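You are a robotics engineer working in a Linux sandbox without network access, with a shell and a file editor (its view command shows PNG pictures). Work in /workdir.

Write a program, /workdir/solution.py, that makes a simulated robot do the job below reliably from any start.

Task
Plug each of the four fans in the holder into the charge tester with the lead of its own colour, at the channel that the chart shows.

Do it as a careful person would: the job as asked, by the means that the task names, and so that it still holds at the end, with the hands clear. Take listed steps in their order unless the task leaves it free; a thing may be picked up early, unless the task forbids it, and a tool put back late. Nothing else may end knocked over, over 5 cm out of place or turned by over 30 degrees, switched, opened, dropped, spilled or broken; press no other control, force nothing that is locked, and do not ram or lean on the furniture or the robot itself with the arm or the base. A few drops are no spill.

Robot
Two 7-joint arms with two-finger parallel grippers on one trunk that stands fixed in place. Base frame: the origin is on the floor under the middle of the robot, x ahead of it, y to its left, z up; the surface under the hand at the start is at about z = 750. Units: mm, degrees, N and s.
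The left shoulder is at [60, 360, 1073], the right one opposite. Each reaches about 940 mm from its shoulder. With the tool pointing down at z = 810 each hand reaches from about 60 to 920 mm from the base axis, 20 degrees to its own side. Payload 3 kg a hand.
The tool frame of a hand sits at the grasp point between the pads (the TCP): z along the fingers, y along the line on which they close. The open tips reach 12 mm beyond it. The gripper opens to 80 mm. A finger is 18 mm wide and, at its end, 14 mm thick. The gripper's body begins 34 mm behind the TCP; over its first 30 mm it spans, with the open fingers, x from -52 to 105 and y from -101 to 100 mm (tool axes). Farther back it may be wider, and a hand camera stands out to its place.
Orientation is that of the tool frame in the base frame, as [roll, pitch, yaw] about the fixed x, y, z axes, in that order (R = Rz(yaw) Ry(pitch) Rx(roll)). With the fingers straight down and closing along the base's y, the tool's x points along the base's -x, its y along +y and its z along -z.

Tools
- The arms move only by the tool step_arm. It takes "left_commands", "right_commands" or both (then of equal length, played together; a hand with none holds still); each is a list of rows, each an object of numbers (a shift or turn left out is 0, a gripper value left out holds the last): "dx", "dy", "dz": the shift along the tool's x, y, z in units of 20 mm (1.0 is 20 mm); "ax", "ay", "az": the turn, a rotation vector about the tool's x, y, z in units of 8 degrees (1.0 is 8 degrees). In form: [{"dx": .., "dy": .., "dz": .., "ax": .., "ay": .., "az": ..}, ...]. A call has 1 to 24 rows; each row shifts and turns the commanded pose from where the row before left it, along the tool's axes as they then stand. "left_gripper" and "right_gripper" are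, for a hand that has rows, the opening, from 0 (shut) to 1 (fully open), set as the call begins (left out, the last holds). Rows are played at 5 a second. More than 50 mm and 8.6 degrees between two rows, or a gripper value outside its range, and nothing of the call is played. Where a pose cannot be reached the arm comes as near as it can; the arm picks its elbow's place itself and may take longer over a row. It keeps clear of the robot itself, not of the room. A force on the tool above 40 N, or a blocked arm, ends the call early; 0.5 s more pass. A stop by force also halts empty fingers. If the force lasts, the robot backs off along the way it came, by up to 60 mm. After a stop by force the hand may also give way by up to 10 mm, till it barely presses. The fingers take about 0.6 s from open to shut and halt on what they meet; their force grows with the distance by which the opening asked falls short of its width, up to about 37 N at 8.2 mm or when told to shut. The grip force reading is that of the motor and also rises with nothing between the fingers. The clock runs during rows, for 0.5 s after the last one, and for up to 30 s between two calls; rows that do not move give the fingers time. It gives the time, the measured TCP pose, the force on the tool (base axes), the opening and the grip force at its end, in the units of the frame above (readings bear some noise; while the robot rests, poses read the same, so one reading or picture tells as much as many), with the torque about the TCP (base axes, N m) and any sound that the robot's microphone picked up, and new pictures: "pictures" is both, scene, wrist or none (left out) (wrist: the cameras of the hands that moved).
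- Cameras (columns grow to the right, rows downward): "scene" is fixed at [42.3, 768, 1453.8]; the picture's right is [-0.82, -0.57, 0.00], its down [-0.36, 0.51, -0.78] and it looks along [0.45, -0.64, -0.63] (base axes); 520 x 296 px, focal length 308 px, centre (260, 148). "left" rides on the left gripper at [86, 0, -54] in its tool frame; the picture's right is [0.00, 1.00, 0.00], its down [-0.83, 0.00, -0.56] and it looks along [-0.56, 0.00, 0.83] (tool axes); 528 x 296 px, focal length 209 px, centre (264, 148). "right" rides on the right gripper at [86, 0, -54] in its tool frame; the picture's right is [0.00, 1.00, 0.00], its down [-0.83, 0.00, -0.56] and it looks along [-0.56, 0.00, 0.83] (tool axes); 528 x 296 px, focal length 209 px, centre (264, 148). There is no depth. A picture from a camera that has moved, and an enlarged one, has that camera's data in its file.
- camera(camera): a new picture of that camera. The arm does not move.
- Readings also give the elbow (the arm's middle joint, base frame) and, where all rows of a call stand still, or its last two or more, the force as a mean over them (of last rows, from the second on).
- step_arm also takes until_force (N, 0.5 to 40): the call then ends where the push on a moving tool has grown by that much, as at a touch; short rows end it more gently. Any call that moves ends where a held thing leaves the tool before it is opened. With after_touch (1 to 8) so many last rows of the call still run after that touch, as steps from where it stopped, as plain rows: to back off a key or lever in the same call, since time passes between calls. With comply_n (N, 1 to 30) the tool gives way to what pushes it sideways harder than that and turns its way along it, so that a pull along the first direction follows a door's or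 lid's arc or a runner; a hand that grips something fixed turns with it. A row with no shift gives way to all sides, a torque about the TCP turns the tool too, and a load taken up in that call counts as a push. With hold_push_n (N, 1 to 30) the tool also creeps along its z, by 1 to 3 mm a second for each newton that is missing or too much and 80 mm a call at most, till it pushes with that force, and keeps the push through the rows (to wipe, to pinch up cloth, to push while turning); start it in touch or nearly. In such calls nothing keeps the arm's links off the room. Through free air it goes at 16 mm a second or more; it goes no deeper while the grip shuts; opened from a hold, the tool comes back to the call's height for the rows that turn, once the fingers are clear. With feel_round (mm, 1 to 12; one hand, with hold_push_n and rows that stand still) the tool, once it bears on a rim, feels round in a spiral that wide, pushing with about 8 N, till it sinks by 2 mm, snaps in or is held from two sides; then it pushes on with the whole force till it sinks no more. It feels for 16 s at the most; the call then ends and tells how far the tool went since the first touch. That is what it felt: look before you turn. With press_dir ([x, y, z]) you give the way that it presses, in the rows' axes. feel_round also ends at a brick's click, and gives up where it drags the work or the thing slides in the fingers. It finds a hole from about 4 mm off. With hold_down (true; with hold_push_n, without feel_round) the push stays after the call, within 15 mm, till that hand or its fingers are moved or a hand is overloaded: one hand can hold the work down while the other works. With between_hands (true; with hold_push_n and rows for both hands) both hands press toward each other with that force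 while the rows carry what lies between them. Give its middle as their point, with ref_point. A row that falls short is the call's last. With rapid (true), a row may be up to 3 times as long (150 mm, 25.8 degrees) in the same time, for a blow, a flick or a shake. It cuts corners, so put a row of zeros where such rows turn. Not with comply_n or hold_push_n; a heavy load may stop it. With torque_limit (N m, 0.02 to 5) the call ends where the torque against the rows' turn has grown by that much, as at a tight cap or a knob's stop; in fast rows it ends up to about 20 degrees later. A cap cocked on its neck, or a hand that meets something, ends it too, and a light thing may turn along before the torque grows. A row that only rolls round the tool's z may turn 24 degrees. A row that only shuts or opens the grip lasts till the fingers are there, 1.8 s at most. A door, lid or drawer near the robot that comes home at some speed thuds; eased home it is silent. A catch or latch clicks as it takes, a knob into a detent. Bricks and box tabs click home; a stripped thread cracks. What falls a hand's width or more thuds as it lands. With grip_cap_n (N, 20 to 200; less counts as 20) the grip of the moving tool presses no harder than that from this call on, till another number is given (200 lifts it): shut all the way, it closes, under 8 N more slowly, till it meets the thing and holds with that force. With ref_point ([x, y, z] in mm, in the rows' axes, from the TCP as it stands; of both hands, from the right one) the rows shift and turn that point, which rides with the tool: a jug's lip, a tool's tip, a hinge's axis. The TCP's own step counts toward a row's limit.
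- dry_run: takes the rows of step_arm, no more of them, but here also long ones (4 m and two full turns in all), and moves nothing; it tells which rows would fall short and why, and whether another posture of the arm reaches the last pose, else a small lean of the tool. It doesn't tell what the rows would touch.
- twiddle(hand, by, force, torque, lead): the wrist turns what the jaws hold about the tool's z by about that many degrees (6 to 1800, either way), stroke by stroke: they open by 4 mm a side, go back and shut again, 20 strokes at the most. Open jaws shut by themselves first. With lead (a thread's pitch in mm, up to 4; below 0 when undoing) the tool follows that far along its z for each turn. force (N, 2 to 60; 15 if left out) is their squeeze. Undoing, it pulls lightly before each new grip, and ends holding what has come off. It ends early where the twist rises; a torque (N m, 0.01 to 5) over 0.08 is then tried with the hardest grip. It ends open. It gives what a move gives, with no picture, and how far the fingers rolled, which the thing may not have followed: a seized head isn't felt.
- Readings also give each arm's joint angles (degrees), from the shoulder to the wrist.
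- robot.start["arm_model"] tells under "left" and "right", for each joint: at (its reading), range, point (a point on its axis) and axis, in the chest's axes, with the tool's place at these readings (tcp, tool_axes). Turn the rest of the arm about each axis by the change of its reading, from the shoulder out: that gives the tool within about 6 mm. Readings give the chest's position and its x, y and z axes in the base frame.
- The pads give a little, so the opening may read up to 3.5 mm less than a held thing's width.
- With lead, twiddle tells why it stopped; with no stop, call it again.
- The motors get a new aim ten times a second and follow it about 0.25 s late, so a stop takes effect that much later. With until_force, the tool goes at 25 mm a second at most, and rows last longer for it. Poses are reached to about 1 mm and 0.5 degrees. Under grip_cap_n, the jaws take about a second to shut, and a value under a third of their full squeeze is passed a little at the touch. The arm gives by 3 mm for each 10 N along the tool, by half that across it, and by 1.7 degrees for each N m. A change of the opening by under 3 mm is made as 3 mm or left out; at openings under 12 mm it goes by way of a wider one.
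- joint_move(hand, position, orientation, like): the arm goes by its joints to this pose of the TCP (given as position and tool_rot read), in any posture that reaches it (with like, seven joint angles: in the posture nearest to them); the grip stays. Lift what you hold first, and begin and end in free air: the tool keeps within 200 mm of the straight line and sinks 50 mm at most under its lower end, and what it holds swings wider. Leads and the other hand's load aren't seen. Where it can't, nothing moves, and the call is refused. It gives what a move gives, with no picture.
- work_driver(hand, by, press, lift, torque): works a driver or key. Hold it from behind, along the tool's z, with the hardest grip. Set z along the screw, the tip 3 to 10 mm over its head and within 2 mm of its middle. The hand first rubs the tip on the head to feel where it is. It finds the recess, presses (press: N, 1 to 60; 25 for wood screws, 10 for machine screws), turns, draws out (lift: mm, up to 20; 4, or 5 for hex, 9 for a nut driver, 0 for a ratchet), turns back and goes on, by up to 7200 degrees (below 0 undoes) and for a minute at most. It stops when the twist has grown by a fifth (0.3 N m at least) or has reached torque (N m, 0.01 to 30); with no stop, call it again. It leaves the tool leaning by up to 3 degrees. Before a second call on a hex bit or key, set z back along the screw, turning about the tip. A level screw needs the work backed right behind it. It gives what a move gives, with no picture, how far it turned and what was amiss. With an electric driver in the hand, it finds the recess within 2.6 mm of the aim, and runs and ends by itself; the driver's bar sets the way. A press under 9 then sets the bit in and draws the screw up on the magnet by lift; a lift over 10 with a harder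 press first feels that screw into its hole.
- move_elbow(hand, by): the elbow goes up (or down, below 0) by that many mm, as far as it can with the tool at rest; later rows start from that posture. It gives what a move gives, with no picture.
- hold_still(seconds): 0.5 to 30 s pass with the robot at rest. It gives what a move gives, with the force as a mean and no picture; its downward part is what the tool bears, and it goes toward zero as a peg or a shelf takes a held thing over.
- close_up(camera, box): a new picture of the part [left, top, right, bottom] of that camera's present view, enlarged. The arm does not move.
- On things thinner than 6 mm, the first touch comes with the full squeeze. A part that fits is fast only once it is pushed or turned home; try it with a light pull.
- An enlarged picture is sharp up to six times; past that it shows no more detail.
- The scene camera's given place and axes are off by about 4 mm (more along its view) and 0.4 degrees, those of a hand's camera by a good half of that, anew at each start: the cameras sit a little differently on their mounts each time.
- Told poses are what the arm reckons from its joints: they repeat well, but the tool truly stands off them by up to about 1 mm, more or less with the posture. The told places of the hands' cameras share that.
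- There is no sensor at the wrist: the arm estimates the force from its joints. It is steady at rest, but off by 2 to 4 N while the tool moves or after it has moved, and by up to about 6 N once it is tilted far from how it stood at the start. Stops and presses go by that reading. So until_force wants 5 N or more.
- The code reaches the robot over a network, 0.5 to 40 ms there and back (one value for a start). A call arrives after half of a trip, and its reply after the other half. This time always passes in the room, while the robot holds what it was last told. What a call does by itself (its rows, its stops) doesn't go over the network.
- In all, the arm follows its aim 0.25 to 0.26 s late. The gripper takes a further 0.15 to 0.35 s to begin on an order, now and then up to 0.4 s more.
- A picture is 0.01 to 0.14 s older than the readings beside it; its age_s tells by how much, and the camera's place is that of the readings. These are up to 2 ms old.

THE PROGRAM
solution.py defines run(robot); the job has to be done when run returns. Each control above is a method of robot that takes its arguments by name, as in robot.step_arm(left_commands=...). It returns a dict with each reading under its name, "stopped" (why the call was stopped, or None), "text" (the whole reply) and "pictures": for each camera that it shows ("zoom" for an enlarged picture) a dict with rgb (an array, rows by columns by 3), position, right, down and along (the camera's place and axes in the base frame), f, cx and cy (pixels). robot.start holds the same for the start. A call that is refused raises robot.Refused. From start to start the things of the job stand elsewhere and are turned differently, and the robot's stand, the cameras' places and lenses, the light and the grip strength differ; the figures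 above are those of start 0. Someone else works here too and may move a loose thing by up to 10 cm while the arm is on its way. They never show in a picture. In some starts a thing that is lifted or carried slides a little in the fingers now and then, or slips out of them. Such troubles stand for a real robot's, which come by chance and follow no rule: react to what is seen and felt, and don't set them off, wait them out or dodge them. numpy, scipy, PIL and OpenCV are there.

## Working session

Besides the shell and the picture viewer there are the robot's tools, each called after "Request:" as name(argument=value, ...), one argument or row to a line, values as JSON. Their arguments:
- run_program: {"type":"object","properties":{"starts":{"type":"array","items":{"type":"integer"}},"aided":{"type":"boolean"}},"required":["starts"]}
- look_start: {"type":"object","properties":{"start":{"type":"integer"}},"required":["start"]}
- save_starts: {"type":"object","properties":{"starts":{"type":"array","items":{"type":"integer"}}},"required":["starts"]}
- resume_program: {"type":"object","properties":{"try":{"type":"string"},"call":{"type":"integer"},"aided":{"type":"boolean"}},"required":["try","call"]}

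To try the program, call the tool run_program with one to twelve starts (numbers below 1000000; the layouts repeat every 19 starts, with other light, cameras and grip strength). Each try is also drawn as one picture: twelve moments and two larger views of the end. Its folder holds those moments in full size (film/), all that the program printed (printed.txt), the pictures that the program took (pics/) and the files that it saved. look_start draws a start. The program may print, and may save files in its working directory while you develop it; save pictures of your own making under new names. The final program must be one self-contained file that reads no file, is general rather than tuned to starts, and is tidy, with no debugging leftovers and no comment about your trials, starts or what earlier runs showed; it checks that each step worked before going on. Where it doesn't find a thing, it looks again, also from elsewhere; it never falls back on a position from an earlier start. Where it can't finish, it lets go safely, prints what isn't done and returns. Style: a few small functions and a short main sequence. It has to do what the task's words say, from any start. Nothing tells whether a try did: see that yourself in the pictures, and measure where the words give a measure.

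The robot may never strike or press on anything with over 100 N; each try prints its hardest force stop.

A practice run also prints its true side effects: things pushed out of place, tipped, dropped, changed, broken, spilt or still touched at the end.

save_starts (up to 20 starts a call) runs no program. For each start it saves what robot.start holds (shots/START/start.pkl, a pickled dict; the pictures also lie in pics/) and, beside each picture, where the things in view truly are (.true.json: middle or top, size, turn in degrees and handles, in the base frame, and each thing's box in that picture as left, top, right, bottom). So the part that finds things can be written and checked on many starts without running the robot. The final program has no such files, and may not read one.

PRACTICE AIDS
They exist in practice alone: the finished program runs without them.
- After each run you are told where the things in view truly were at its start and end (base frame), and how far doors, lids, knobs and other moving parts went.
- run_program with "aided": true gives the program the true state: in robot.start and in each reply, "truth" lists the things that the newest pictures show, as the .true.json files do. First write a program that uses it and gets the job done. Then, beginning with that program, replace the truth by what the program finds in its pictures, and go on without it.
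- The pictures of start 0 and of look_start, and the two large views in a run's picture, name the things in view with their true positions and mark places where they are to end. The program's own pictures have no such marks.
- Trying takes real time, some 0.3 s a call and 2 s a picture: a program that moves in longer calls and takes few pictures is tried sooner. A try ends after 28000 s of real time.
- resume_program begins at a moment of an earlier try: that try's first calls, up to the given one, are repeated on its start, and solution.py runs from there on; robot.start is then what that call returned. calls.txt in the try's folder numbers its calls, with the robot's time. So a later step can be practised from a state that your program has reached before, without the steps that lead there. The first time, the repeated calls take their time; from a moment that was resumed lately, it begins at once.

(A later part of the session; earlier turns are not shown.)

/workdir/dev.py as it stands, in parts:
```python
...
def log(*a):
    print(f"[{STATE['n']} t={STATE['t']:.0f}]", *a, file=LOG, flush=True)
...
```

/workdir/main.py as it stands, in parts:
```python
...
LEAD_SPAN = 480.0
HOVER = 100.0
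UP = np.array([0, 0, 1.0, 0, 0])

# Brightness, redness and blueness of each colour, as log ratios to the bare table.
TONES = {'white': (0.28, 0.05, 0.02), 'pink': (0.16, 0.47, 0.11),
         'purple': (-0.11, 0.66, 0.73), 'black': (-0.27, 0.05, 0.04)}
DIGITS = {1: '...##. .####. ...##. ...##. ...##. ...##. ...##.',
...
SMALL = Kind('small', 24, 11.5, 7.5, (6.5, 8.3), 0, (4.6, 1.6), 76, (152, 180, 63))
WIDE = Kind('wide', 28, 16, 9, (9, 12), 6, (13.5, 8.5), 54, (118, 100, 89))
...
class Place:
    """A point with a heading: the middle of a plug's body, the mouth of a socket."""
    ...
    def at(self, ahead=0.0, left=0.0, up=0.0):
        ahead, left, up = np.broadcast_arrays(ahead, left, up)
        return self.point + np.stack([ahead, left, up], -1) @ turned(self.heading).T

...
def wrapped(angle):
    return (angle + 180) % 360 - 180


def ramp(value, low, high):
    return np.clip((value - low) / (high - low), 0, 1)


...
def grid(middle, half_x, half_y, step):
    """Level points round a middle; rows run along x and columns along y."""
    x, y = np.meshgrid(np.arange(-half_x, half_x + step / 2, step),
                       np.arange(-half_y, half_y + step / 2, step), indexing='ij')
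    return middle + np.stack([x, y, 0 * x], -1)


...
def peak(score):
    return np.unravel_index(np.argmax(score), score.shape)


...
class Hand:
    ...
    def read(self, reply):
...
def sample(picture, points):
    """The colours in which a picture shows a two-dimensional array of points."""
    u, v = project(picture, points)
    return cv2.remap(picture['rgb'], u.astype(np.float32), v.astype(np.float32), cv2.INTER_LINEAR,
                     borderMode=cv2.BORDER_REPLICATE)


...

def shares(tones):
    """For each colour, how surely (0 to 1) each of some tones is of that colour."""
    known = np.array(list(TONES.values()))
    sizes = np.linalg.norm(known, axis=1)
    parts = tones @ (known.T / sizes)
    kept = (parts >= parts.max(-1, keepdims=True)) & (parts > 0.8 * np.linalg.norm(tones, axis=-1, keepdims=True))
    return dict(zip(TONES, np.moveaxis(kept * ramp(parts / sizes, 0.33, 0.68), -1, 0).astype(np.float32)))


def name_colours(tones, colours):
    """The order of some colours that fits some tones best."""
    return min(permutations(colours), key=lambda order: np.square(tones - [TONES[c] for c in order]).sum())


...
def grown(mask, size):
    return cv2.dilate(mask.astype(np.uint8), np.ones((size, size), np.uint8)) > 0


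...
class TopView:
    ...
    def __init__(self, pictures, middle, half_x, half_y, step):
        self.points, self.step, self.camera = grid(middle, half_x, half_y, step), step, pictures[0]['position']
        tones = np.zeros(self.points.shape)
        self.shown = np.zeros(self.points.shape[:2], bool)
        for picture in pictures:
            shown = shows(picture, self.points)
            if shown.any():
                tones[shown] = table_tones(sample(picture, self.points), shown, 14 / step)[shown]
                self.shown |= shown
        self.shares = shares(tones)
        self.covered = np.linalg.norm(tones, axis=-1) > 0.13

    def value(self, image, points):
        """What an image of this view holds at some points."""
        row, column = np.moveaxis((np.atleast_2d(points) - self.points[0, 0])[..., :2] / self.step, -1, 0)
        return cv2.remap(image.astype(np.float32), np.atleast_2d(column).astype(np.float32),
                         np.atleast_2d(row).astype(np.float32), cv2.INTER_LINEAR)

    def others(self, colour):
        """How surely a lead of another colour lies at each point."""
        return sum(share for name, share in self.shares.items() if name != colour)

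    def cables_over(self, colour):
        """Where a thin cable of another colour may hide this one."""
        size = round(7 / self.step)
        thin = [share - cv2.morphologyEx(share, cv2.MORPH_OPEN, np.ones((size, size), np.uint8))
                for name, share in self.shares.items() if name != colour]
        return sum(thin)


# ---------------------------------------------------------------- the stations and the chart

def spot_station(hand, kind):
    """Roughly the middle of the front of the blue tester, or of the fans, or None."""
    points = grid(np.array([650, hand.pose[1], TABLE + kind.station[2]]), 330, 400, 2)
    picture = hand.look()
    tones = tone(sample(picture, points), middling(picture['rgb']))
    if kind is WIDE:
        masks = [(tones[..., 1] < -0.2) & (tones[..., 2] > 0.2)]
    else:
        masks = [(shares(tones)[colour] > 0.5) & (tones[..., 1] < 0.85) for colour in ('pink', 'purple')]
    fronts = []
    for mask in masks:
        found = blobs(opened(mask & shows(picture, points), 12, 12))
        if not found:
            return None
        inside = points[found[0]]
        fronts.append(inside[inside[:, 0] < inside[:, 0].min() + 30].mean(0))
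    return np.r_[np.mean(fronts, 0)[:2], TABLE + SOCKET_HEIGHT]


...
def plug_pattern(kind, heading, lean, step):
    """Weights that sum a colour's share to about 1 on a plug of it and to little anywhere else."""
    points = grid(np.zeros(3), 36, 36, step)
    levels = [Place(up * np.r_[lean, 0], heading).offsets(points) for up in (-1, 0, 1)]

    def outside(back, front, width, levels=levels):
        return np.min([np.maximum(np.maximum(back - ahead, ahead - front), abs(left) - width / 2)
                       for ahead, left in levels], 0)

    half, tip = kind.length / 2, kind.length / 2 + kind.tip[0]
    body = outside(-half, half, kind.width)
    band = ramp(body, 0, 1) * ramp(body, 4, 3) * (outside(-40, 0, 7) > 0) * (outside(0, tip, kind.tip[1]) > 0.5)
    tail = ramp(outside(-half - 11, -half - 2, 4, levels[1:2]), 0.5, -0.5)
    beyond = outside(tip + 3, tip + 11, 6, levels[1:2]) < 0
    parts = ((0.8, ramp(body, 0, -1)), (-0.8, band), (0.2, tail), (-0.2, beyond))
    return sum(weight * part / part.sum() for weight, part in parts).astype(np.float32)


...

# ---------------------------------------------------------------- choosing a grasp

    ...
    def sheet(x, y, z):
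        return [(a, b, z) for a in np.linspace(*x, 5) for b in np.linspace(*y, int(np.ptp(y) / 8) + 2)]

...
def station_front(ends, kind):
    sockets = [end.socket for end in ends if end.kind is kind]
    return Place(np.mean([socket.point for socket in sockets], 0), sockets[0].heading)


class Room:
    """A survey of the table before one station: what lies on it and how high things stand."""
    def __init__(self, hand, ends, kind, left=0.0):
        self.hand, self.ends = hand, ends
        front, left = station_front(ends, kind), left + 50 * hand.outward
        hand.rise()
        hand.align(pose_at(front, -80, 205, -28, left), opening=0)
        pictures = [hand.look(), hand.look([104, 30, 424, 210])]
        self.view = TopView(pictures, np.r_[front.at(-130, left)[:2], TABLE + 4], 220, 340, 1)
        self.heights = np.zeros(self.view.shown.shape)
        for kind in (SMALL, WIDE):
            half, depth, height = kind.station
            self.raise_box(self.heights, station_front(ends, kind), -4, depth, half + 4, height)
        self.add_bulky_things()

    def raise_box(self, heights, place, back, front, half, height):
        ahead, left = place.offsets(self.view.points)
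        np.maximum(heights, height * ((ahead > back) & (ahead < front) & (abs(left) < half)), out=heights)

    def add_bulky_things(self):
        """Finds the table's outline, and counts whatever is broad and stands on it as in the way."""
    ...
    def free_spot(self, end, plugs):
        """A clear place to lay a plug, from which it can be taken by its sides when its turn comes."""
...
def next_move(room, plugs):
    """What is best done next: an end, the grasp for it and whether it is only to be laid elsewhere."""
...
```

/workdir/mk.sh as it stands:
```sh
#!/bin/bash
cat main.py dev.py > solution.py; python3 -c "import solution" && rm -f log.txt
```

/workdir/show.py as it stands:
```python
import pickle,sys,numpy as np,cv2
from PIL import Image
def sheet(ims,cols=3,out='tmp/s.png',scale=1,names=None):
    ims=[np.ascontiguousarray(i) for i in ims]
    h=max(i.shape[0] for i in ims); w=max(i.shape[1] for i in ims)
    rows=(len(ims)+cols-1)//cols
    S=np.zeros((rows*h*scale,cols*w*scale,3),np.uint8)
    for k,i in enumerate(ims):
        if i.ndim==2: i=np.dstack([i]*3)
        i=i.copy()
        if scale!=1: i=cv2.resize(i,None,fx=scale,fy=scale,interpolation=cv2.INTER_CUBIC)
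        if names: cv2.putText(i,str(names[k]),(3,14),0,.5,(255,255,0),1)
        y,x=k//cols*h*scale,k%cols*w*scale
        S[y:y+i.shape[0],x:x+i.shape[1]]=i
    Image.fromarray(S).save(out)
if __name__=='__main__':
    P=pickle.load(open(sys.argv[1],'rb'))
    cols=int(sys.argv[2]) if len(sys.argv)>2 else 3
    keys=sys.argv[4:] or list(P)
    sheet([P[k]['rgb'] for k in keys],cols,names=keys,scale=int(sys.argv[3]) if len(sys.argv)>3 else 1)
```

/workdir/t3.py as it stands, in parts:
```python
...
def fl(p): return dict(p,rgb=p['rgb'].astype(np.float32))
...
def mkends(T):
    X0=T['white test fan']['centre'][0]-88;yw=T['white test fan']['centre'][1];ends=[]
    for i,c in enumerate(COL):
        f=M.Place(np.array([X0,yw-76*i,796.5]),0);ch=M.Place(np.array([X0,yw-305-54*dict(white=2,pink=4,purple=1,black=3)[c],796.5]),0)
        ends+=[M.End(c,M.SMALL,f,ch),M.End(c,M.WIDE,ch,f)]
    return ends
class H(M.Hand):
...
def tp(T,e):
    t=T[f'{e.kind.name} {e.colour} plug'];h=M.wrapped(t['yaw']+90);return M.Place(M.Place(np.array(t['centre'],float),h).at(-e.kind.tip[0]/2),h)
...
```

View /workdir/tmp/s.png

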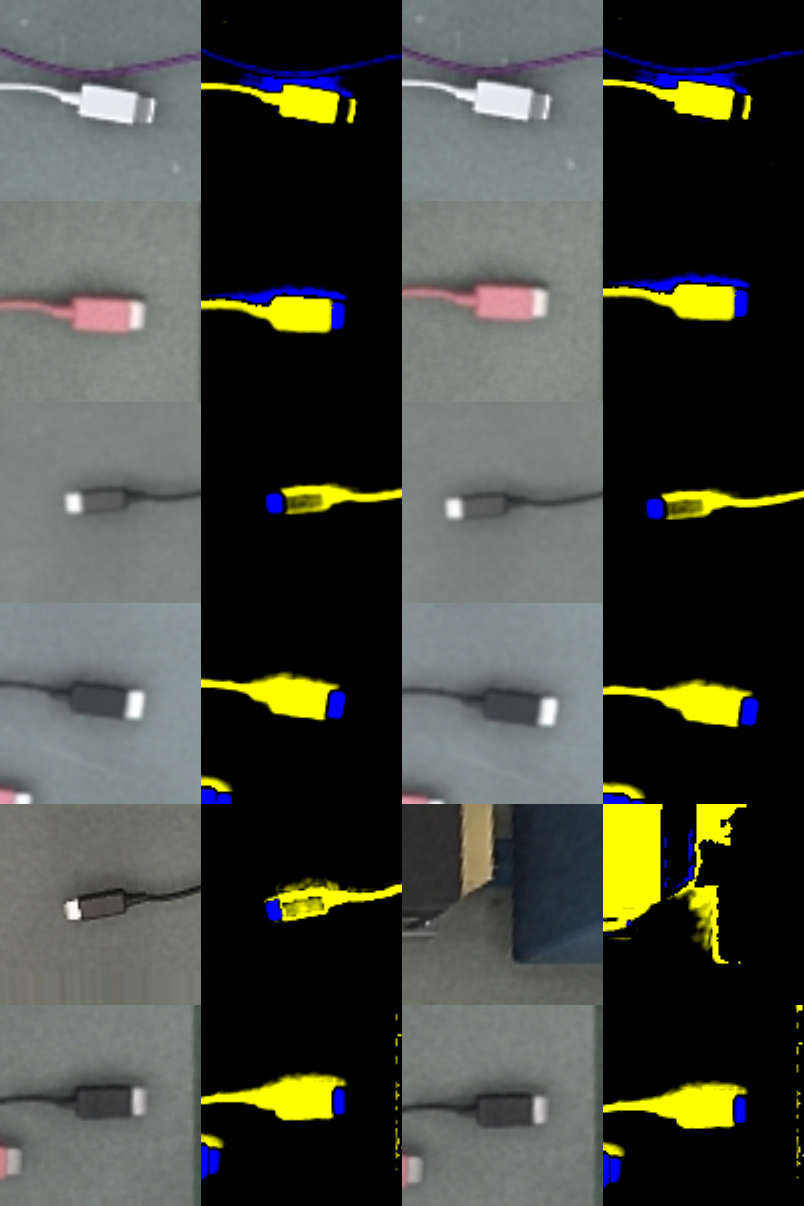

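```bash
cd /workdir; cat > ed.py <<'EOF'
class E:
    def __init__(s,f='main.py'): s.f=f; s.s=open(f).read()
    def rep(s,a,b,all=False):
        assert a in s.s,a
        assert all or s.s.count(a)==1,('ambiguous',a)
        s.s=s.s.replace(a,b)
    def between(s,a,b,new):
        i=s.s.index(a); j=s.s.index(b,i) if b else len(s.s)
        s.s=s.s[:i]+new+s.s[j:]
    def save(s): open(s.f,'w').write(s.s)
EOF
python3 - <<'EOF'
from ed import E
e=E()
e.rep("'black': (-0.27, 0.05, 0.04)","'black': (-0.42, 0.05, 0.04)")
e.between('def shares(tones)','def name_colours','''def strengths(tones):
    """For each colour, how strongly (about 1 in full) each of some tones is of that colour."""
    known = np.array(list(TONES.values()))
    sizes = np.linalg.norm(known, axis=1)
    parts = tones @ (known.T / sizes)
    kept = (parts >= parts.max(-1, keepdims=True)) & (parts > 0.8 * np.linalg.norm(tones, axis=-1, keepdims=True))
    return dict(zip(TONES, np.moveaxis(kept * parts / sizes, -1, 0).astype(np.float32)))


''')
e.rep("        self.shares = shares(tones)\n","""        self.shares = {colour: ramp(image, 0.33, 0.68) for colour, image in strengths(tones).items()}
        self.traces = {colour: ramp(image, 0.15, 0.33) for colour, image in strengths(tones).items()}
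""")
e.rep("(shares(tones)[colour] > 0.5)","(strengths(tones)[colour] > 0.45)")
e.between('    half, tip = kind.length / 2, kind.length / 2 + kind.tip[0]','# ---------------------------------------------------------------- choosing a grasp','''    half = kind.length / 2
    body = outside(-half, half, kind.width)
    inside = ramp(body, 0, -1)
    band = ramp(body, 0, 1) * ramp(body, 4, 3) * (outside(-40, 0, 7) > 0) * (outside(0, 40, kind.tip[1]) > 0.5)
    return (inside / inside.sum() - band / band.sum()).astype(np.float32)


def body_scores(view, colour, kind, points, headings, lean=(0, 0)):
    """How well a plug's body fits at each heading and each point of a grid, but for the grid's rim."""
    def match(image, pattern):
        return cv2.matchTemplate(image, pattern, cv2.TM_CCORR)

    share, trace, hidden = (view.value(image, points)
                            for image in (view.shares[colour], view.traces[colour], view.cables_over(colour)))
    patterns = [plug_pattern(kind, heading, lean, round(points[1, 0, 0] - points[0, 0, 0], 1)) for heading in headings]
    return np.array([np.maximum(match(share, pattern), 0.9 * match(trace, pattern))
                     + 0.6 * match(hidden, np.maximum(pattern, 0)) for pattern in patterns])


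def cable_score(view, colour, kind, plug):
    """Near 1 where a cable leaves at the back of a plug and none goes on from its tip."""
    radius, angle = np.mgrid[4:24:2, -0.7:0.7:0.04]
    along, across = kind.length / 2 + radius * np.cos(angle), radius * np.sin(angle)
    behind, ahead = (view.value(view.shares[colour] + view.traces[colour], plug.at(way, across)).max(1).mean() / 2
                     for way in (-along, along + kind.tip[0]))
    return behind - ahead


def fit_plug(view, colour, kind, plug, turns, reach):
    """The score and place of the plug that fits a view best, near a guess."""
    near = np.r_[plug.point[:2], view.points[0, 0, 2]]
    lean = (kind.height / 2 - 1) * (near - view.camera)[:2] / (view.camera - near)[2]
    headings = wrapped(round(plug.heading) + turns)
    points = grid(near, RIM + reach, RIM + reach, view.step)
    scores = body_scores(view, colour, kind, points, headings, tuple(lean.round()))
    best, row, column = peak(scores)
    plug = Place(grid(near, reach, reach, view.step)[row, column], headings[best])
    return 0.7 * scores.max() + 0.3 * cable_score(view, colour, kind, plug), plug


def find_plug(view, end, allowed):
    """Where the plug of an end lies in the allowed part of a view, or None."""
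    headings, points = np.arange(0, 180, 15), view.points[::2, ::2]
    scores = body_scores(view, end.colour, end.kind, points, headings)
    points = points[RIM // 2:-RIM // 2, RIM // 2:-RIM // 2]
    best, fits = scores.max(0) * view.value(allowed, points), []
    for decoy in end.decoys:
        best[np.linalg.norm(points - decoy, axis=-1) < 12] = 0
    while best.max() > 0.35 and len(fits) < 5:
        row, column = peak(best)
        best[np.linalg.norm(points - points[row, column], axis=-1) < 20] = 0
        guess = max((Place(points[row, column], headings[scores[:, row, column].argmax()] - turn) for turn in (0, 180)),
                    key=lambda guess: cable_score(view, end.colour, end.kind, guess))
        (own, plug), (rival, _) = (fit_plug(view, end.colour, kind, guess, np.arange(-12, 13, 4), 5)
                                   for kind in (end.kind, WIDE if end.kind is SMALL else SMALL))
        fits.append((own - 3 * max(rival - own, 0), plug))
    score, plug = max(fits, key=lambda fit: fit[0], default=(0, None))
    return plug if score > 0.5 else None


''')
e.rep("points = grid(np.zeros(3), 36, 36, step)","points = grid(np.zeros(3), RIM, RIM, step)")
e.rep("    def outside(back, front, width, levels=levels):","    def outside(back, front, width):")
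e.rep("HOVER = 100.0\n","HOVER = 100.0\nRIM = 24\n")
e.rep('''        self.add_bulky_things()
''','''        fans, tester = (station_front(ends, kind) for kind in (SMALL, WIDE))
        between = Place((fans.point + tester.point) / 2, fans.heading)
        self.raise_box(self.heights, between, -4, 100, np.linalg.norm(fans.point - between.point), 20)
        self.add_bulky_things()
''')
e.between('    def cables_over','# ---------------------------------------------------------------- the stations','''    def cables_over(self, colour):
        """Where a thin cable of another colour may hide this one."""
        return sum(cable for name, cable in self.cables.items() if name != colour)


''')
e.rep("        self.covered = np.linalg.norm(tones, axis=-1) > 0.13\n","""        thick = np.ones((round(7 / step),) * 2, np.uint8)
        self.cables = {colour: cv2.morphologyEx(share, cv2.MORPH_TOPHAT, thick) for colour, share in self.shares.items()}
        self.covered = np.linalg.norm(tones, axis=-1) > 0.13
""")
e.save()
EOF
sed -i 's/<6 and/<8 and/' t3.py; python3 t3.py
```

```text
10_start1 L 1.3 3.3 [0.96,0.85,0.41,0.37] [0.98,0.82,0.59,0.59] [0.82,0.74,0.53,0.47] [0.77,0.82,0.46,0.32]
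10_start1 R 0.9 2.7 [0.99,0.6,0.35,0.29] [0.97,0.7,0.68,0.53] [0.91,0.66,0.35,0.41] [0.82,0.6,0.58,0.62]
0_start10 L 0.6 2.3 [0.97,0.81,0.61,0.6] [0.98,0.8,0.59,0.56] [0.87,0.78,0.4,0.34] [0.92,0.78,0.48,0.34]
0_start10 R 0.4 2.3 [0.96,0.6,0.62,0.58] [0.98,0.69,0.71,0.55] [0.85,0.84,0.38,0.38] [0.9,0.75,0.56,0.42]
0_start12 L 0.6 2.2 [0.96,0.85,0.32,0.24] [0.41,0.32,0.89,0.8] [0.85,0.75,0.42,0.41] [0.89,0.76,0.52,0.55]
0_start12 R 0.5 1.9 [0.98,0.61,0.57,0.38] [0.96,0.7,0.28,0.39] [0.89,0.82,0.36,0.39] [0.79,0.59,0.41,0.45]
0_start13 L 0.5 2.5 [0.93,0.87,0.56,0.59] [0.98,0.81,0.36,0.34] [0.85,0.74,0.39,0.36] [0.94,0.84,0.5,0.4]
0_start13 R 0.4 2.7 [0.98,0.57,0.74,0.73] [0.97,0.76,0.71,0.53] [0.86,0.64,0.32,0.42] [0.9,0.73,0.58,0.58]
10_start2 L 0.4 2.5 [0.96,0.87,0.35,0.25] [0.92,0.87,0.61,0.45] [0.81,0.69,0.45,0.33] BAD [0.49,0.37,0.46,0.34]
10_start2 R 0.5 1.8 [0.99,0.64,0.71,0.64] [0.96,0.8,0.33,0.39] [0.88,0.79,0.37,0.4] [0.96,0.72,0.5,0.53]
10_start3 L 0.4 2.4 [0.98,0.83,0.54,0.54] [0.89,0.82,0.38,0.28] [0.9,0.77,0.54,0.43] [0.73,0.77,0.36,0.25]
10_start3 R 0.4 2.1 [0.94,0.73,0.39,0.29] [0.96,0.68,0.24,0.31] [0.91,0.77,0.31,0.48] [0.89,0.66,0.54,0.53]
10_start4 L 0.4 2.3 [0.96,0.8,0.33,0.34] [0.97,0.79,0.33,0.27] [0.85,0.72,0.4,0.29] BAD [0.49,0.37,0.48,0.36]
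10_start4 R 0.4 2.1 [0.95,0.69,0.65,0.49] [0.97,0.79,0.68,0.56] [0.88,0.78,0.36,0.38] [0.92,0.69,0.52,0.52]
10_start7 L 0.4 2.2 [0.96,0.79,0.57,0.55] [0.97,0.8,0.4,0.4] [0.85,0.7,0.4,0.32] [0.82,0.81,0.54,0.6]
10_start7 R 0.4 1.9 [0.96,0.79,0.68,0.66] [0.97,0.7,0.3,0.4] [0.9,0.67,0.31,0.4] [0.94,0.67,0.39,0.42]
16_start0 L 0.4 2.3 [0.98,0.81,0.73,0.88] [0.93,0.85,0.49,0.4] [0.84,0.7,0.38,0.3] [0.93,0.86,0.37,0.17]
16_start0 R 0.4 1.9 [0.98,0.75,0.62,0.49] [0.96,0.68,0.36,0.48] [0.87,0.63,0.38,0.39] [0.98,0.69,0.55,0.57]
6_start14 L 0.4 2.3 [0.97,0.77,0.72,0.9] [0.95,0.76,0.61,0.59] [0.93,0.82,0.57,0.6] [0.94,0.78,0.53,0.48]
6_start14 R 0.5 1.7 [0.99,0.63,0.58,0.39] [0.94,0.85,0.62,0.6] [0.89,0.74,0.35,0.37] BAD [0.7,0.56,0.55,0.51]
6_start15 L 0.4 2.1 [0.95,0.84,0.72,0.9] [0.92,0.79,0.43,0.38] [0.8,0.69,0.45,0.34] [0.93,0.83,0.33,0.23]
6_start15 R 0.4 1.6 [0.99,0.58,0.64,0.6] [0.97,0.76,0.65,0.52] [0.84,0.76,0.4,0.43] [0.93,0.65,0.6,0.48]
6_start18 L 0.4 2.3 [0.94,0.77,0.49,0.48] [0.92,0.87,0.5,0.46] [0.83,0.73,0.42,0.34] BAD [0.59,0.44,0.46,0.36]
6_start18 R 0.4 1.6 [0.97,0.75,0.73,0.53] [0.96,0.69,0.65,0.5] [0.93,0.79,0.59,0.47] [0.89,0.57,0.56,0.42]
16_start5 L 0.4 2.3 [0.97,0.84,0.71,0.74] [0.95,0.83,0.38,0.27] [0.89,0.75,0.54,0.56] [0.94,0.83,0.42,0.32]
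16_start5 R 0.4 1.2 [0.98,0.64,0.68,0.6] [0.94,0.88,0.61,0.56] [0.93,0.74,0.57,0.44] [0.73,0.63,0.43,0.28]
16_start8 L 0.4 2.3 [0.98,0.84,0.71,0.75] [0.95,0.85,0.39,0.29] [0.91,0.75,0.54,0.56] BAD [0.5,0.58,0.44,0.4]
16_start8 R 0.4 2.0 [0.98,0.7,0.69,0.61] [0.98,0.68,0.33,0.41] [0.92,0.77,0.57,0.46] [0.94,0.68,0.41,0.51]
16_start9 L 0.5 2.4 [0.98,0.8,0.73,0.76] [0.98,0.8,0.62,0.61] [0.9,0.79,0.37,0.48] [0.89,0.83,0.56,0.6]
16_start9 R 0.5 1.6 [0.98,0.62,0.62,0.56] [0.93,0.86,0.6,0.52] [0.87,0.78,0.36,0.38] [0.95,0.7,0.47,0.47]
```

```bash
cd /workdir; cat > t4.py <<'EOF'
from t3 import *
ims=[];names=[]
for d,k,c in [a.split(',') for a in sys.argv[1:]]:
    d='runs/'+d;P=pickle.load(open(d+'/P.pkl','rb'));T=pickle.load(open(d+'/T.pkl','rb'));ends=mkends(T)
    kind,side=(M.SMALL,'left') if k=='L' else (M.WIDE,'right')
    room=M.Room(H(side,[P[k+'2']]*2),ends,kind);e=[e for e in ends if e.kind is kind and e.colour==c][0]
    p=M.find_plug(room.view,e,room.table);q=tp(T,e);print(d,p and p.point,q.point,M.fit_plug(room.view,c,kind,q,np.arange(-12,13,4),8)[0])
    g=M.grid(q.point,40,40,.4)[::-1,::-1];v=room.view
    rgb=M.sample(fl(P[k+'2']),g);s=np.log(rgb.mean(-1)/np.median(rgb.mean(-1)))
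    ims+=[rgb.astype(np.uint8),np.clip(-s*255,0,255).astype(np.uint8),(255*v.value(v.shares[c],g)).astype(np.uint8),(255*v.value(v.traces[c],g)).astype(np.uint8)]
sheet(ims,4)
EOF
python3 t4.py 010_start2,L,black 010_start4,L,black 016_start14,R,black 016_start18,L,black 016_start8,L,black
```

```text
runs/010_start2 None [429.3 346.8 754. ] 0.7293793
runs/010_start4 None [262.9 304.8 754. ] 0.8103155
runs/016_start14 [370.   6. 754.] [365.1   4.4 754. ] 0.6961982
runs/016_start18 [426.  59. 754.] [401.2 328.8 754. ] 0.7431662
runs/016_start8 None [277.6 346.8 754. ] 0.6800747
```

View /workdir/tmp/s.png

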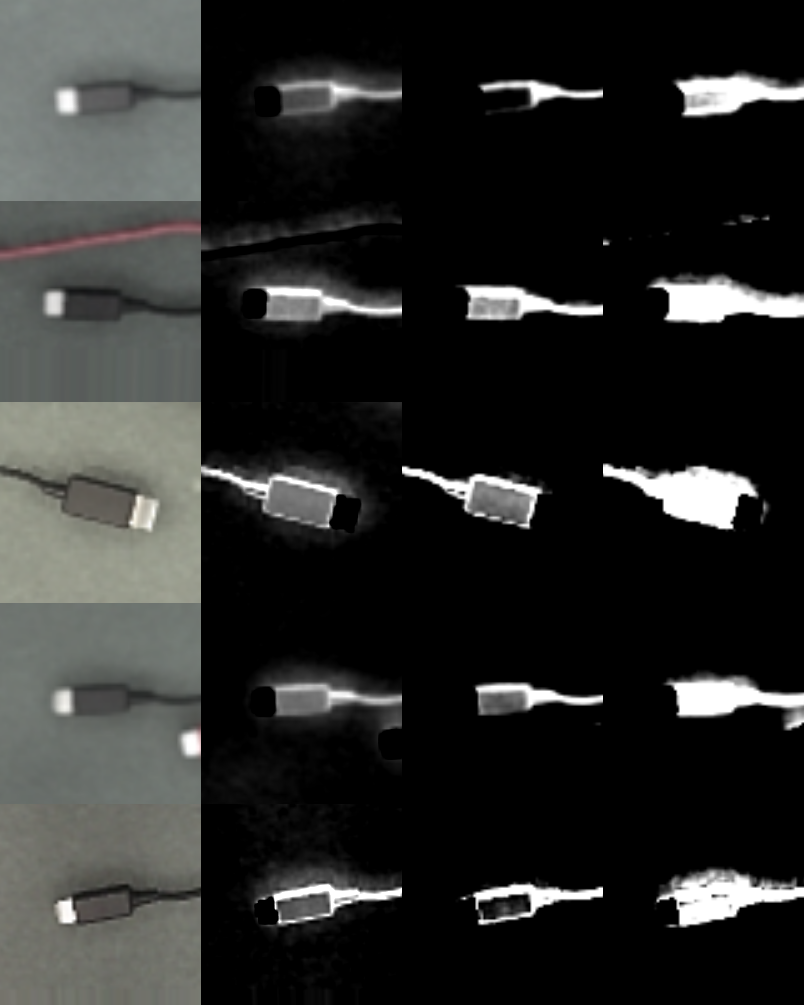

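```bash
cd /workdir; python3 - <<'EOF'
from ed import E
e=E()
e.between("        self.shares = {colour","        thick =","""        self.strengths = strengths(tones)
        self.shares = {colour: ramp(image, 0.33, 0.68) for colour, image in self.strengths.items()}
""")
e.between('def body_scores','# ---------------------------------------------------------------- choosing a grasp','''def body_scores(view, colour, kind, points, headings, lean=(0, 0)):
    """How well a plug's body fits at each heading and each point of a grid, but for the grid's rim.

    Black is tried at several levels, since sheen on a plug can be as light as the shadow beside it.
    """
    def match(image, pattern):
        return cv2.matchTemplate(image, pattern, cv2.TM_CCORR)

    strength, hidden = view.value(view.strengths[colour], points), view.value(view.cables_over(colour), points)
    levels = [ramp(strength, 0.8 * level, 1.25 * level) for level in ((0.24, 0.36, 0.55) if colour == 'black' else (0.45,))]
    scores = []
    for heading in headings:
        pattern = plug_pattern(kind, heading, lean, round(points[1, 0, 0] - points[0, 0, 0], 1))
        seen = np.max([match(level, pattern) for level in levels], 0)
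        scores.append(seen * (1 + np.minimum(match(hidden, np.maximum(pattern, 0)), 0.3)))
    return np.array(scores)


def cable_score(view, colour, kind, plug):
    """Near 1 where a cable leaves at the back of a plug and none goes on from its tip."""
    radius, angle = np.mgrid[4:24:2, -0.7:0.7:0.04]
    along, across = kind.length / 2 + radius * np.cos(angle), radius * np.sin(angle)
    behind, ahead = (ramp(view.value(view.strengths[colour], plug.at(way, across)).max(1), 0.2, 0.55).mean()
                     for way in (-along, along + kind.tip[0]))
    return behind - ahead


def fit_plug(view, colour, kind, plug, turns, reach):
    """The score and place of the plug that fits a view best, near a guess."""
    near = np.r_[plug.point[:2], view.points[0, 0, 2]]
    lean = (kind.height / 2 - 1) * (near - view.camera)[:2] / (view.camera - near)[2]
    headings = wrapped(round(plug.heading) + turns)
    points = grid(near, RIM + reach, RIM + reach, view.step)
    scores = body_scores(view, colour, kind, points, headings, tuple(lean.round()))
    best, row, column = peak(scores)
    plug = Place(grid(near, reach, reach, view.step)[row, column], headings[best])
    return 0.7 * scores.max() + 0.3 * cable_score(view, colour, kind, plug), plug


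def plug_guesses(view, end, allowed):
    """The few places in the allowed part of a view that look most like the plug of an end."""
    headings, points = np.arange(0, 180, 15), view.points[::2, ::2]
    scores = body_scores(view, end.colour, end.kind, points, headings)
    points = points[RIM // 2:-RIM // 2, RIM // 2:-RIM // 2]
    best, guesses = scores.max(0) * view.value(allowed, points), []
    for row, column in np.argwhere((best > 0.35) & (best == cv2.dilate(best, np.ones((9, 9))))):
        for turn in (0, 180):
            guess = Place(points[row, column], headings[scores[:, row, column].argmax()] - turn)
            if all(np.linalg.norm(guess.point - decoy) > 12 for decoy in end.decoys):
                guesses.append((0.7 * best[row, column] + 0.3 * cable_score(view, end.colour, end.kind, guess), guess))
    return [guess for score, guess in sorted(guesses, key=lambda guess: -guess[0])[:3] if score > 0.4]


def find_plug(view, end, allowed):
    """Where the plug of an end lies, or None. The lead's other plug fits the other kind better."""
    fits = []
    for guess in plug_guesses(view, end, allowed):
        (own, plug), (rival, _) = (fit_plug(view, end.colour, kind, guess, np.arange(-12, 13, 4), 5)
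                                   for kind in (end.kind, WIDE if end.kind is SMALL else SMALL))
        fits.append((own - 2 * max(rival - own, 0), plug))
    score, plug = max(fits, key=lambda fit: fit[0], default=(0, None))
    return plug if score > 0.55 else None


''')
e.save()
EOF
python3 t3.py
```

```text
10_start1 L 0.6 1.3 [0.96,0.85,0.38,0.4] [0.99,0.84,0.44,0.29] [0.85,0.71,0.36,0.28] [0.94,0.93,0.71,0.68]
10_start1 R 0.4 0.9 [0.99,0.62,0.48,0.19] [0.98,0.7] [0.95,0.69] [0.92,0.67,0.69,0.71]
0_start10 L 0.3 1.1 [0.98,0.82,0.47,0.4] [0.99,0.81,0.46,0.49] [0.94,0.81] [0.98,0.84,0.3,0.14]
0_start10 R 0.4 1.0 [0.96,0.6,0.45,0.2] [0.99,0.69] [0.91,0.84,0.41,0.32] [0.98,0.85,0.23,0.3]
0_start12 L 0.4 1.0 [0.97,0.84] [0.88,0.74,0.47,0.44] [0.89,0.71,0.49,0.35] [0.96,0.85,0.6,0.49]
0_start12 R 0.4 1.0 [0.98,0.61,0.45,0.2] [0.97,0.7] [0.94,0.82,0.4,0.26] [0.93,0.69,0.32,0.41]
0_start13 L 0.4 1.1 [0.91,0.89] [0.99,0.83,0.48,0.44] [0.9,0.69,0.45,0.27] [0.93,0.94,0.56,0.39]
0_start13 R 0.4 1.1 [0.98,0.57,0.56,0.68] [0.98,0.74] [0.91,0.66,0.43,0.16] [0.95,0.82,0.6,0.62]
10_start2 L 0.5 2.0 [0.96,0.87,0.96,0.87] [0.91,0.89,0.53,0.38] [0.83,0.61,0.48,0.32] BAD [0.81,0.8,0.61,0.49]
10_start2 R 0.9 1.8 [0.99,0.7,0.99,0.63] [0.97,0.78,0.38,0.18] [0.93,0.78,0.43,0.25] [0.96,0.75,0.62,0.68]
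10_start3 L 0.7 2.1 [0.98,0.84,0.43,0.24] [0.93,0.83,0.51,0.38] [0.94,0.76,0.48,0.44] [0.96,0.88,0.26,0.2]
10_start3 R 0.5 0.7 [0.95,0.73] [0.96,0.69] [0.95,0.77] [0.89,0.69,0.42,0.3]
10_start4 L 0.4 1.2 [0.96,0.81,0.54,0.48] [0.98,0.8,0.31,0.26] [0.91,0.69,0.42,0.26] [0.96,0.9,0.63,0.53]
10_start4 R 0.3 0.9 [0.97,0.71] [0.98,0.78] [0.93,0.78,0.42,0.26] [0.96,0.72,0.59,0.6]
10_start7 L 0.3 1.0 [0.96,0.79] [0.98,0.81,0.32,0.34] [0.89,0.65,0.46,0.31] [0.94,0.89,0.63,0.52]
10_start7 R 0.4 1.0 [0.97,0.77,0.43,0.32] [0.97,0.7,0.41,0.33] [0.95,0.69,0.39,0.12] [0.95,0.69,0.4,0.45]
16_start0 L 0.4 1.2 [0.98,0.82,0.72,0.89] [0.94,0.85,0.5,0.57] [0.87,0.67,0.41,0.36] [0.96,0.92,0.54,0.46]
16_start0 R 0.4 0.8 [0.99,0.73] [0.96,0.69] [0.93,0.66,0.43,0.14] [0.99,0.71,0.6,0.65]
6_start14 L 0.3 0.9 [0.97,0.77,0.72,0.9] [0.96,0.77] [0.97,0.85] [0.98,0.83,0.56,0.5]
6_start14 R 0.3 1.0 [0.99,0.63,0.46,0.19] [0.96,0.83,0.96,0.83] [0.93,0.72,0.47,0.24] [0.87,0.68,0.62,0.53]
6_start15 L 0.3 1.2 [0.95,0.84,0.72,0.9] [0.91,0.81,0.58,0.5] [0.82,0.61,0.46,0.3] [0.95,0.92,0.51,0.48]
6_start15 R 0.4 1.1 [0.99,0.58,0.99,0.59] [0.98,0.75,0.38,0.15] [0.86,0.73,0.51,0.35] [0.93,0.7,0.6,0.64]
6_start18 L 0.3 1.2 [0.95,0.78,0.79,0.92] [0.91,0.89,0.45,0.53] [0.89,0.68,0.43,0.4] [0.95,0.91,0.45,0.5]
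6_start18 R 0.3 0.8 [0.98,0.74] [0.96,0.7] [0.96,0.78,0.38,0.19] [0.9,0.63,0.59,0.7]
16_start5 L 0.3 1.0 [0.97,0.86,0.71,0.74] [0.96,0.84] [0.92,0.72,0.43,0.24] [0.96,0.89,0.54,0.47]
16_start5 R 0.3 0.8 [0.98,0.64,0.48,0.22] [0.95,0.86,0.35,0.26] [0.96,0.72,0.4,0.16] [0.88,0.68,0.25,0.34]
16_start8 L 0.4 1.1 [0.98,0.85,0.98,0.85] [0.94,0.86,0.25,0.47] [0.95,0.75] BAD [0.74,0.88,0.53,0.47]
16_start8 R 0.4 1.0 [0.99,0.67,0.44,0.14] [0.98,0.68,0.32,0.31] [0.97,0.77,0.41,0.2] [0.96,0.71,0.46,0.54]
16_start9 L 0.3 1.1 [0.99,0.81,0.73,0.76] [0.99,0.82,0.99,0.82] [0.94,0.77] [0.97,0.9,0.47,0.38]
16_start9 R 0.3 1.0 [0.98,0.61,0.45,0.17] [0.95,0.85,0.95,0.85] [0.91,0.76,0.45,0.28] [0.97,0.73,0.53,0.46]
```

```bash
cd /workdir; python3 - <<'EOF'
from ed import E
e=E()
e.rep("own - 2 * max(rival - own, 0)","own - 3 * max(rival - own - 0.08, 0)")
e.save()
EOF
python3 t4.py 010_start2,L,black 016_start8,L,black;  python3 - <<'EOF'
from ed import E
e=E()
e.rep("        self.shares = {colour","""        sheen = cv2.getStructuringElement(cv2.MORPH_ELLIPSE, (round(5 / step) * 2 + 1,) * 2)
        self.strengths['black'] = (self.strengths['black'] + cv2.morphologyEx(self.strengths['black'], cv2.MORPH_CLOSE, sheen)) / 2
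        self.shares = {colour""")
e.f='tmp/main_c.py';e.save()
EOF
mkdir -p tmp/c; cp tmp/main_c.py tmp/c/main.py; cp t3.py show.py tmp/c/; ln -sfn /workdir/runs tmp/c/runs; cd tmp/c; python3 t3.py | awk '{print $1,$2,$(NF-1)=="BAD"?"BAD":"",$NF}' | paste - - 
```

```text
runs/010_start2 [432. 335. 754.] [429.3 346.8 754. ] 0.8366574
10_start1 L  [0.95,0.93,0.57,0.49]	10_start1 R  [0.92,0.63,0.75,0.64]
0_start10 L  [0.98,0.85,0.52,0.57]	0_start10 R  [0.98,0.85,0.24,0.3]
0_start12 L  [0.96,0.85,0.61,0.49]	0_start12 R  [0.92,0.66,0.32,0.41]
0_start13 L  [0.93,0.94,0.56,0.39]	0_start13 R  [0.95,0.82,0.62,0.65]
10_start2 L BAD [0.62,0.5,0.81,0.8]	10_start2 R  [0.96,0.74,0.62,0.69]
10_start3 L  [0.96,0.89,0.26,0.2]	10_start3 R  [0.93,0.69,0.42,0.3]
10_start4 L  [0.96,0.9,0.63,0.54]	10_start4 R  [0.96,0.73,0.6,0.61]
10_start7 L  [0.94,0.9,0.64,0.53]	10_start7 R  [0.95,0.71,0.41,0.45]
16_start0 L  [0.96,0.92,0.54,0.41]	16_start0 R  [0.99,0.71,0.6,0.62]
6_start14 L  [0.99,0.85,0.57,0.51]	6_start14 R  [0.86,0.69,0.62,0.53]
6_start15 L  [0.95,0.92,0.52,0.48]	6_start15 R  [0.93,0.69,0.64,0.56]
6_start18 L  [0.95,0.91,0.63,0.56]	6_start18 R  [0.9,0.64,0.63,0.58]
16_start5 L  [0.96,0.9,0.55,0.48]	16_start5 R  [0.87,0.61,0.25,0.35]
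16_start8 L  [0.94,0.92,0.6,0.52]	16_start8 R  [0.97,0.71,0.61,0.52]
16_start9 L  [0.97,0.9,0.48,0.39]	16_start9 R  [0.98,0.72,0.55,0.55]Traceback (most recent call last):
  File "/workdir/t4.py", line 10, in <module>
    ims+=[rgb.astype(np.uint8),np.clip(-s*255,0,255).astype(np.uint8),(255*v.value(v.shares[c],g)).astype(np.uint8),(255*v.value(v.traces[c],g)).astype(np.uint8)]
                                                                                                                                 ^^^^^^^^
AttributeError: 'TopView' object has no attribute 'traces'
```

```bash
cd /workdir; cp tmp/main_c.py main.py; python3 - <<'EOF'
from ed import E
e=E()
e.rep("np.arange(-12, 13, 4), 5)","np.arange(-12, 13, 4), 9)")
e.rep("np.arange(-12, 13, 2), 12)","np.arange(-12, 13, 2), 14)")
e.save()
EOF
python3 t3.py | grep -c BAD; cat > t5.py <<'EOF'
from t3 import *
for d in sorted(glob.glob('runs/01[06]_*')):
    P=pickle.load(open(d+'/P.pkl','rb'))
    if 'L2' not in P: continue
    T=pickle.load(open(d+'/T.pkl','rb'));ends=mkends(T)
    for k,kind,side in (('L',M.SMALL,'left'),('R',M.WIDE,'right')):
        h=H(side,[P[k+'2']]*2);room=M.Room(h,ends,kind);t=time.process_time()
        mine=sorted((e for e in ends if e.kind is kind),key=lambda e:e.socket.point[1]*h.outward)
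        plugs={e:tp(T,e) for e in mine};o=ends[0].socket.point
        e,g,r=M.next_move(room,plugs);s=room.free_spot(e,plugs)
        print(d[-7:],k,o[:2],[tuple((p.point-o)[:2].round().astype(int).tolist()) for p in plugs.values()],e.colour,'P' if g.pinch else 'S',g.turn,g.tilt,r and (s.point-o)[:2],'%.1f'%(time.process_time()-t))
EOF
python3 t5.py | head -30; ./mk.sh
```

```text
1
_start1 L [510. 340.] [(-160, -69), (-26, -29), (-201, -72), (-7, 68)] black S 0 15 False 0.1
_start1 R [510. 340.] [(-88, -544), (-106, -442), (-210, -590), (-174, -594)] white P 90 -15 [-126. -438.] 0.1
start10 L [510. 290.] [(-66, 22), (-43, -37), (-191, -25), (-26, 34)] black P -90 15 [-118.   -4.] 0.1
start10 R [510. 290.] [(-65, -553), (-86, -477), (-26, -493), (-176, -549)] purple P 90 15 [-134. -550.] 0.1
start12 L [510. 340.] [(-82, 58), (-75, -52), (-188, -51), (-7, 73)] black P -90 -15 [-118.   -4.] 0.1
start12 R [510. 340.] [(-41, -574), (-83, -441), (-160, -456), (-102, -566)] white P 90 -15 [-190. -430.] 0.3
start13 L [560. 290.] [(-135, -52), (-29, 37), (-190, -65), (-94, 22)] black S 0 0 False 0.1
start13 R [560. 290.] [(-77, -481), (-105, -500), (-29, -555), (-212, -589)] purple P 90 -15 [-142. -478.] 0.1
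_start2 L [610. 340.] [(-181, 7), (-47, 23), (-111, 35), (-102, -41)] black S 0 0 False 0.1
_start2 R [610. 340.] [(-59, -501), (-97, -566), (-129, -510), (-206, -481)] purple P 90 15 [-166. -502.] 0.4
_start3 L [560. 390.] [(-156, 0), (-90, -3), (-120, 51), (-128, -82)] black S 0 0 False 0.0
_start3 R [560. 390.] [(-62, -516), (-175, -599), (-212, -522), (-38, -461)] purple P 90 15 [-118. -526.] 0.3
_start4 L [510. 390.] [(-247, -85), (-66, -9), (-226, -13), (-82, -82)] black P -90 -35 [-126.  -92.] 0.1
_start4 R [510. 390.] [(-55, -521), (-2, -592), (-217, -593), (-246, -530)] purple P 90 15 [-118. -526.] 0.3
_start7 L [510. 390.] [(-143, 36), (-52, 0), (-233, -73), (-79, -61)] black S 0 0 False 0.1
_start7 R [510. 390.] [(-77, -517), (-54, -578), (-138, -483), (-135, -589)] purple P 90 -15 [-182. -534.] 0.3
_start0 L [510. 390.] [(-138, -17), (-51, -19), (-116, 103), (-105, -81)] black S 0 0 False 0.1
_start0 R [510. 390.] [(-72, -543), (-16, -594), (-126, -536), (-118, -411)] purple P 90 -15 [ -86. -598.] 0.1
start14 L [510. 440.] [(-26, 71), (-54, -21), (-208, -71), (-63, 44)] black P -90 15 [-118.   -4.] 0.1
start14 R [510. 440.] [(-44, -542), (-93, -480), (-145, -436), (-231, -596)] purple P 90 15 [ -46. -606.] 0.3
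start15 L [510. 340.] [(-123, -27), (-51, -57), (-189, 31), (-104, 53)] black S 0 0 False 0.1
start15 R [510. 340.] [(-24, -581), (-95, -471), (-189, -548), (-241, -491)] purple P 90 15 [ -38. -606.] 0.2
start18 L [560. 340.] [(-159, -11), (-34, 13), (-174, -64), (-233, -79)] black S 0 0 False 0.1
start18 R [560. 340.] [(-69, -511), (-151, -597), (-142, -528), (-108, -578)] purple P 90 -15 [ -70. -606.] 0.5
_start5 L [510. 290.] [(-101, 66), (-38, -13), (-172, 54), (-86, -19)] black S 0 0 False 0.1
_start5 R [510. 290.] [(-35, -538), (-88, -542), (-160, -455), (-210, -470)] purple P 90 25 [ -38. -606.] 0.3
_start8 L [510. 340.] [(-232, 7), (-63, -60), (-119, 68), (-117, -60)] black P -90 -25 [-142.  -12.] 0.1
_start8 R [510. 340.] [(-24, -583), (-98, -573), (-145, -510), (-79, -447)] purple P 90 15 [ -30. -614.] 0.2
_start9 L [510. 340.] [(-143, -53), (-22, -41), (-249, -70), (-30, 70)] black S 0 0 False 0.1
_start9 R [510. 340.] [(-45, -566), (-86, -450), (-148, -576), (-219, -594)] purple P 90 15 [ -46. -614.] 0.2
```

```bash
cd /workdir; python3 - <<'EOF'
from ed import E
e=E()
e.rep("busy = np.maximum(view.others(end.colour), ~self.table)","busy = np.maximum(view.others(end.colour), grown(~self.table, 51))")
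e.save()
EOF
./mk.sh; cat > sm.py <<'EOF'
import re,sys,glob
for d in sorted(glob.glob(f'runs/{sys.argv[1]}_*')):
    if len(sys.argv)>2 and d.split('start')[1] not in sys.argv[2:]: continue
    out=[];cur=None;miss=[];L=open(d+'/log.txt').read().split('\n');ins=False
    for l in L:
        m=re.match(r'\[(\d+) t=(\d+)\] (.*)',l)
        if not m:
            if 'Error' in l or 'Stuck' in l: out.append(l[:100])
            continue
        n,t,x=m.groups()
        if x.startswith('  find'):
            if ' None truth' in x: out.append('NF:'+x.split()[1][0]+x.split()[2][:2])
            else:
                e=re.search(r'err \[\s*(\S+)\s+(\S+?)\s*\] (\S+)',x)
                if e and (abs(float(e[1]))>9 or abs(float(e[2]))>9 or abs(float(e[3]))>15): out.append('WRONG:'+x.split()[1][0]+x.split()[2][:2])
        elif x.startswith('> pick'):
            k=re.search(r'(small|wide) (\w+), P\(\[\s*(\S+)\s+(\S+).*\] (\S+)\), Grasp\(pinch=(\w+), turn=(\S+), tilt=(\S+?)\)',x)
            out.append(f"|{n} {k[1][0]}{k[2][:2]}({float(k[3]):.0f},{float(k[4]):.0f},{k[5]}){'P' if k[6]=='True' else 'S' if k[7]=='0' else 'F'}{k[8]}")
        elif x.startswith('  fit'):
            if float(x.split()[1])<.7: out.append('fit'+x.split()[1])
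        elif x.startswith('< pick None'): out.append('MISS')
        elif x.startswith('> lay'):
            k=re.search(r'P\(\[\s*(\S+)\s+(\S+)',x);out.append(f'>({float(k[1]):.0f},{float(k[2]):.0f})')
        elif x.startswith('> insert'): ins=0
        elif x.startswith('< insert'): out.append(('OK' if 'True' in x else 'FAIL')+'f'*ins)
        elif x.startswith('HEARD') and 'snap' not in x or 'pop' in x: out.append(x[6:30]) if x.startswith('HEARD') else None
        elif x.startswith('   . '):
            if 'feel_round' in x: ins+=1
            k=re.search(r'passed its limit at (\d+)',x)
            if k: out.append(f'!{k[1]}N@{n}')
            elif re.search(r'stopped in row.*(left the|blocked|slip)',x): out.append(f'STOP@{n}')
        elif x.startswith('cpu'): out.append(f'|end {t}s cpu {float(x[4:]):.0f}')
        elif x.startswith('NOTE'): out.append(x[5:])
    print(d[5:],' '.join(out))
EOF
```

```text
(no output)
```

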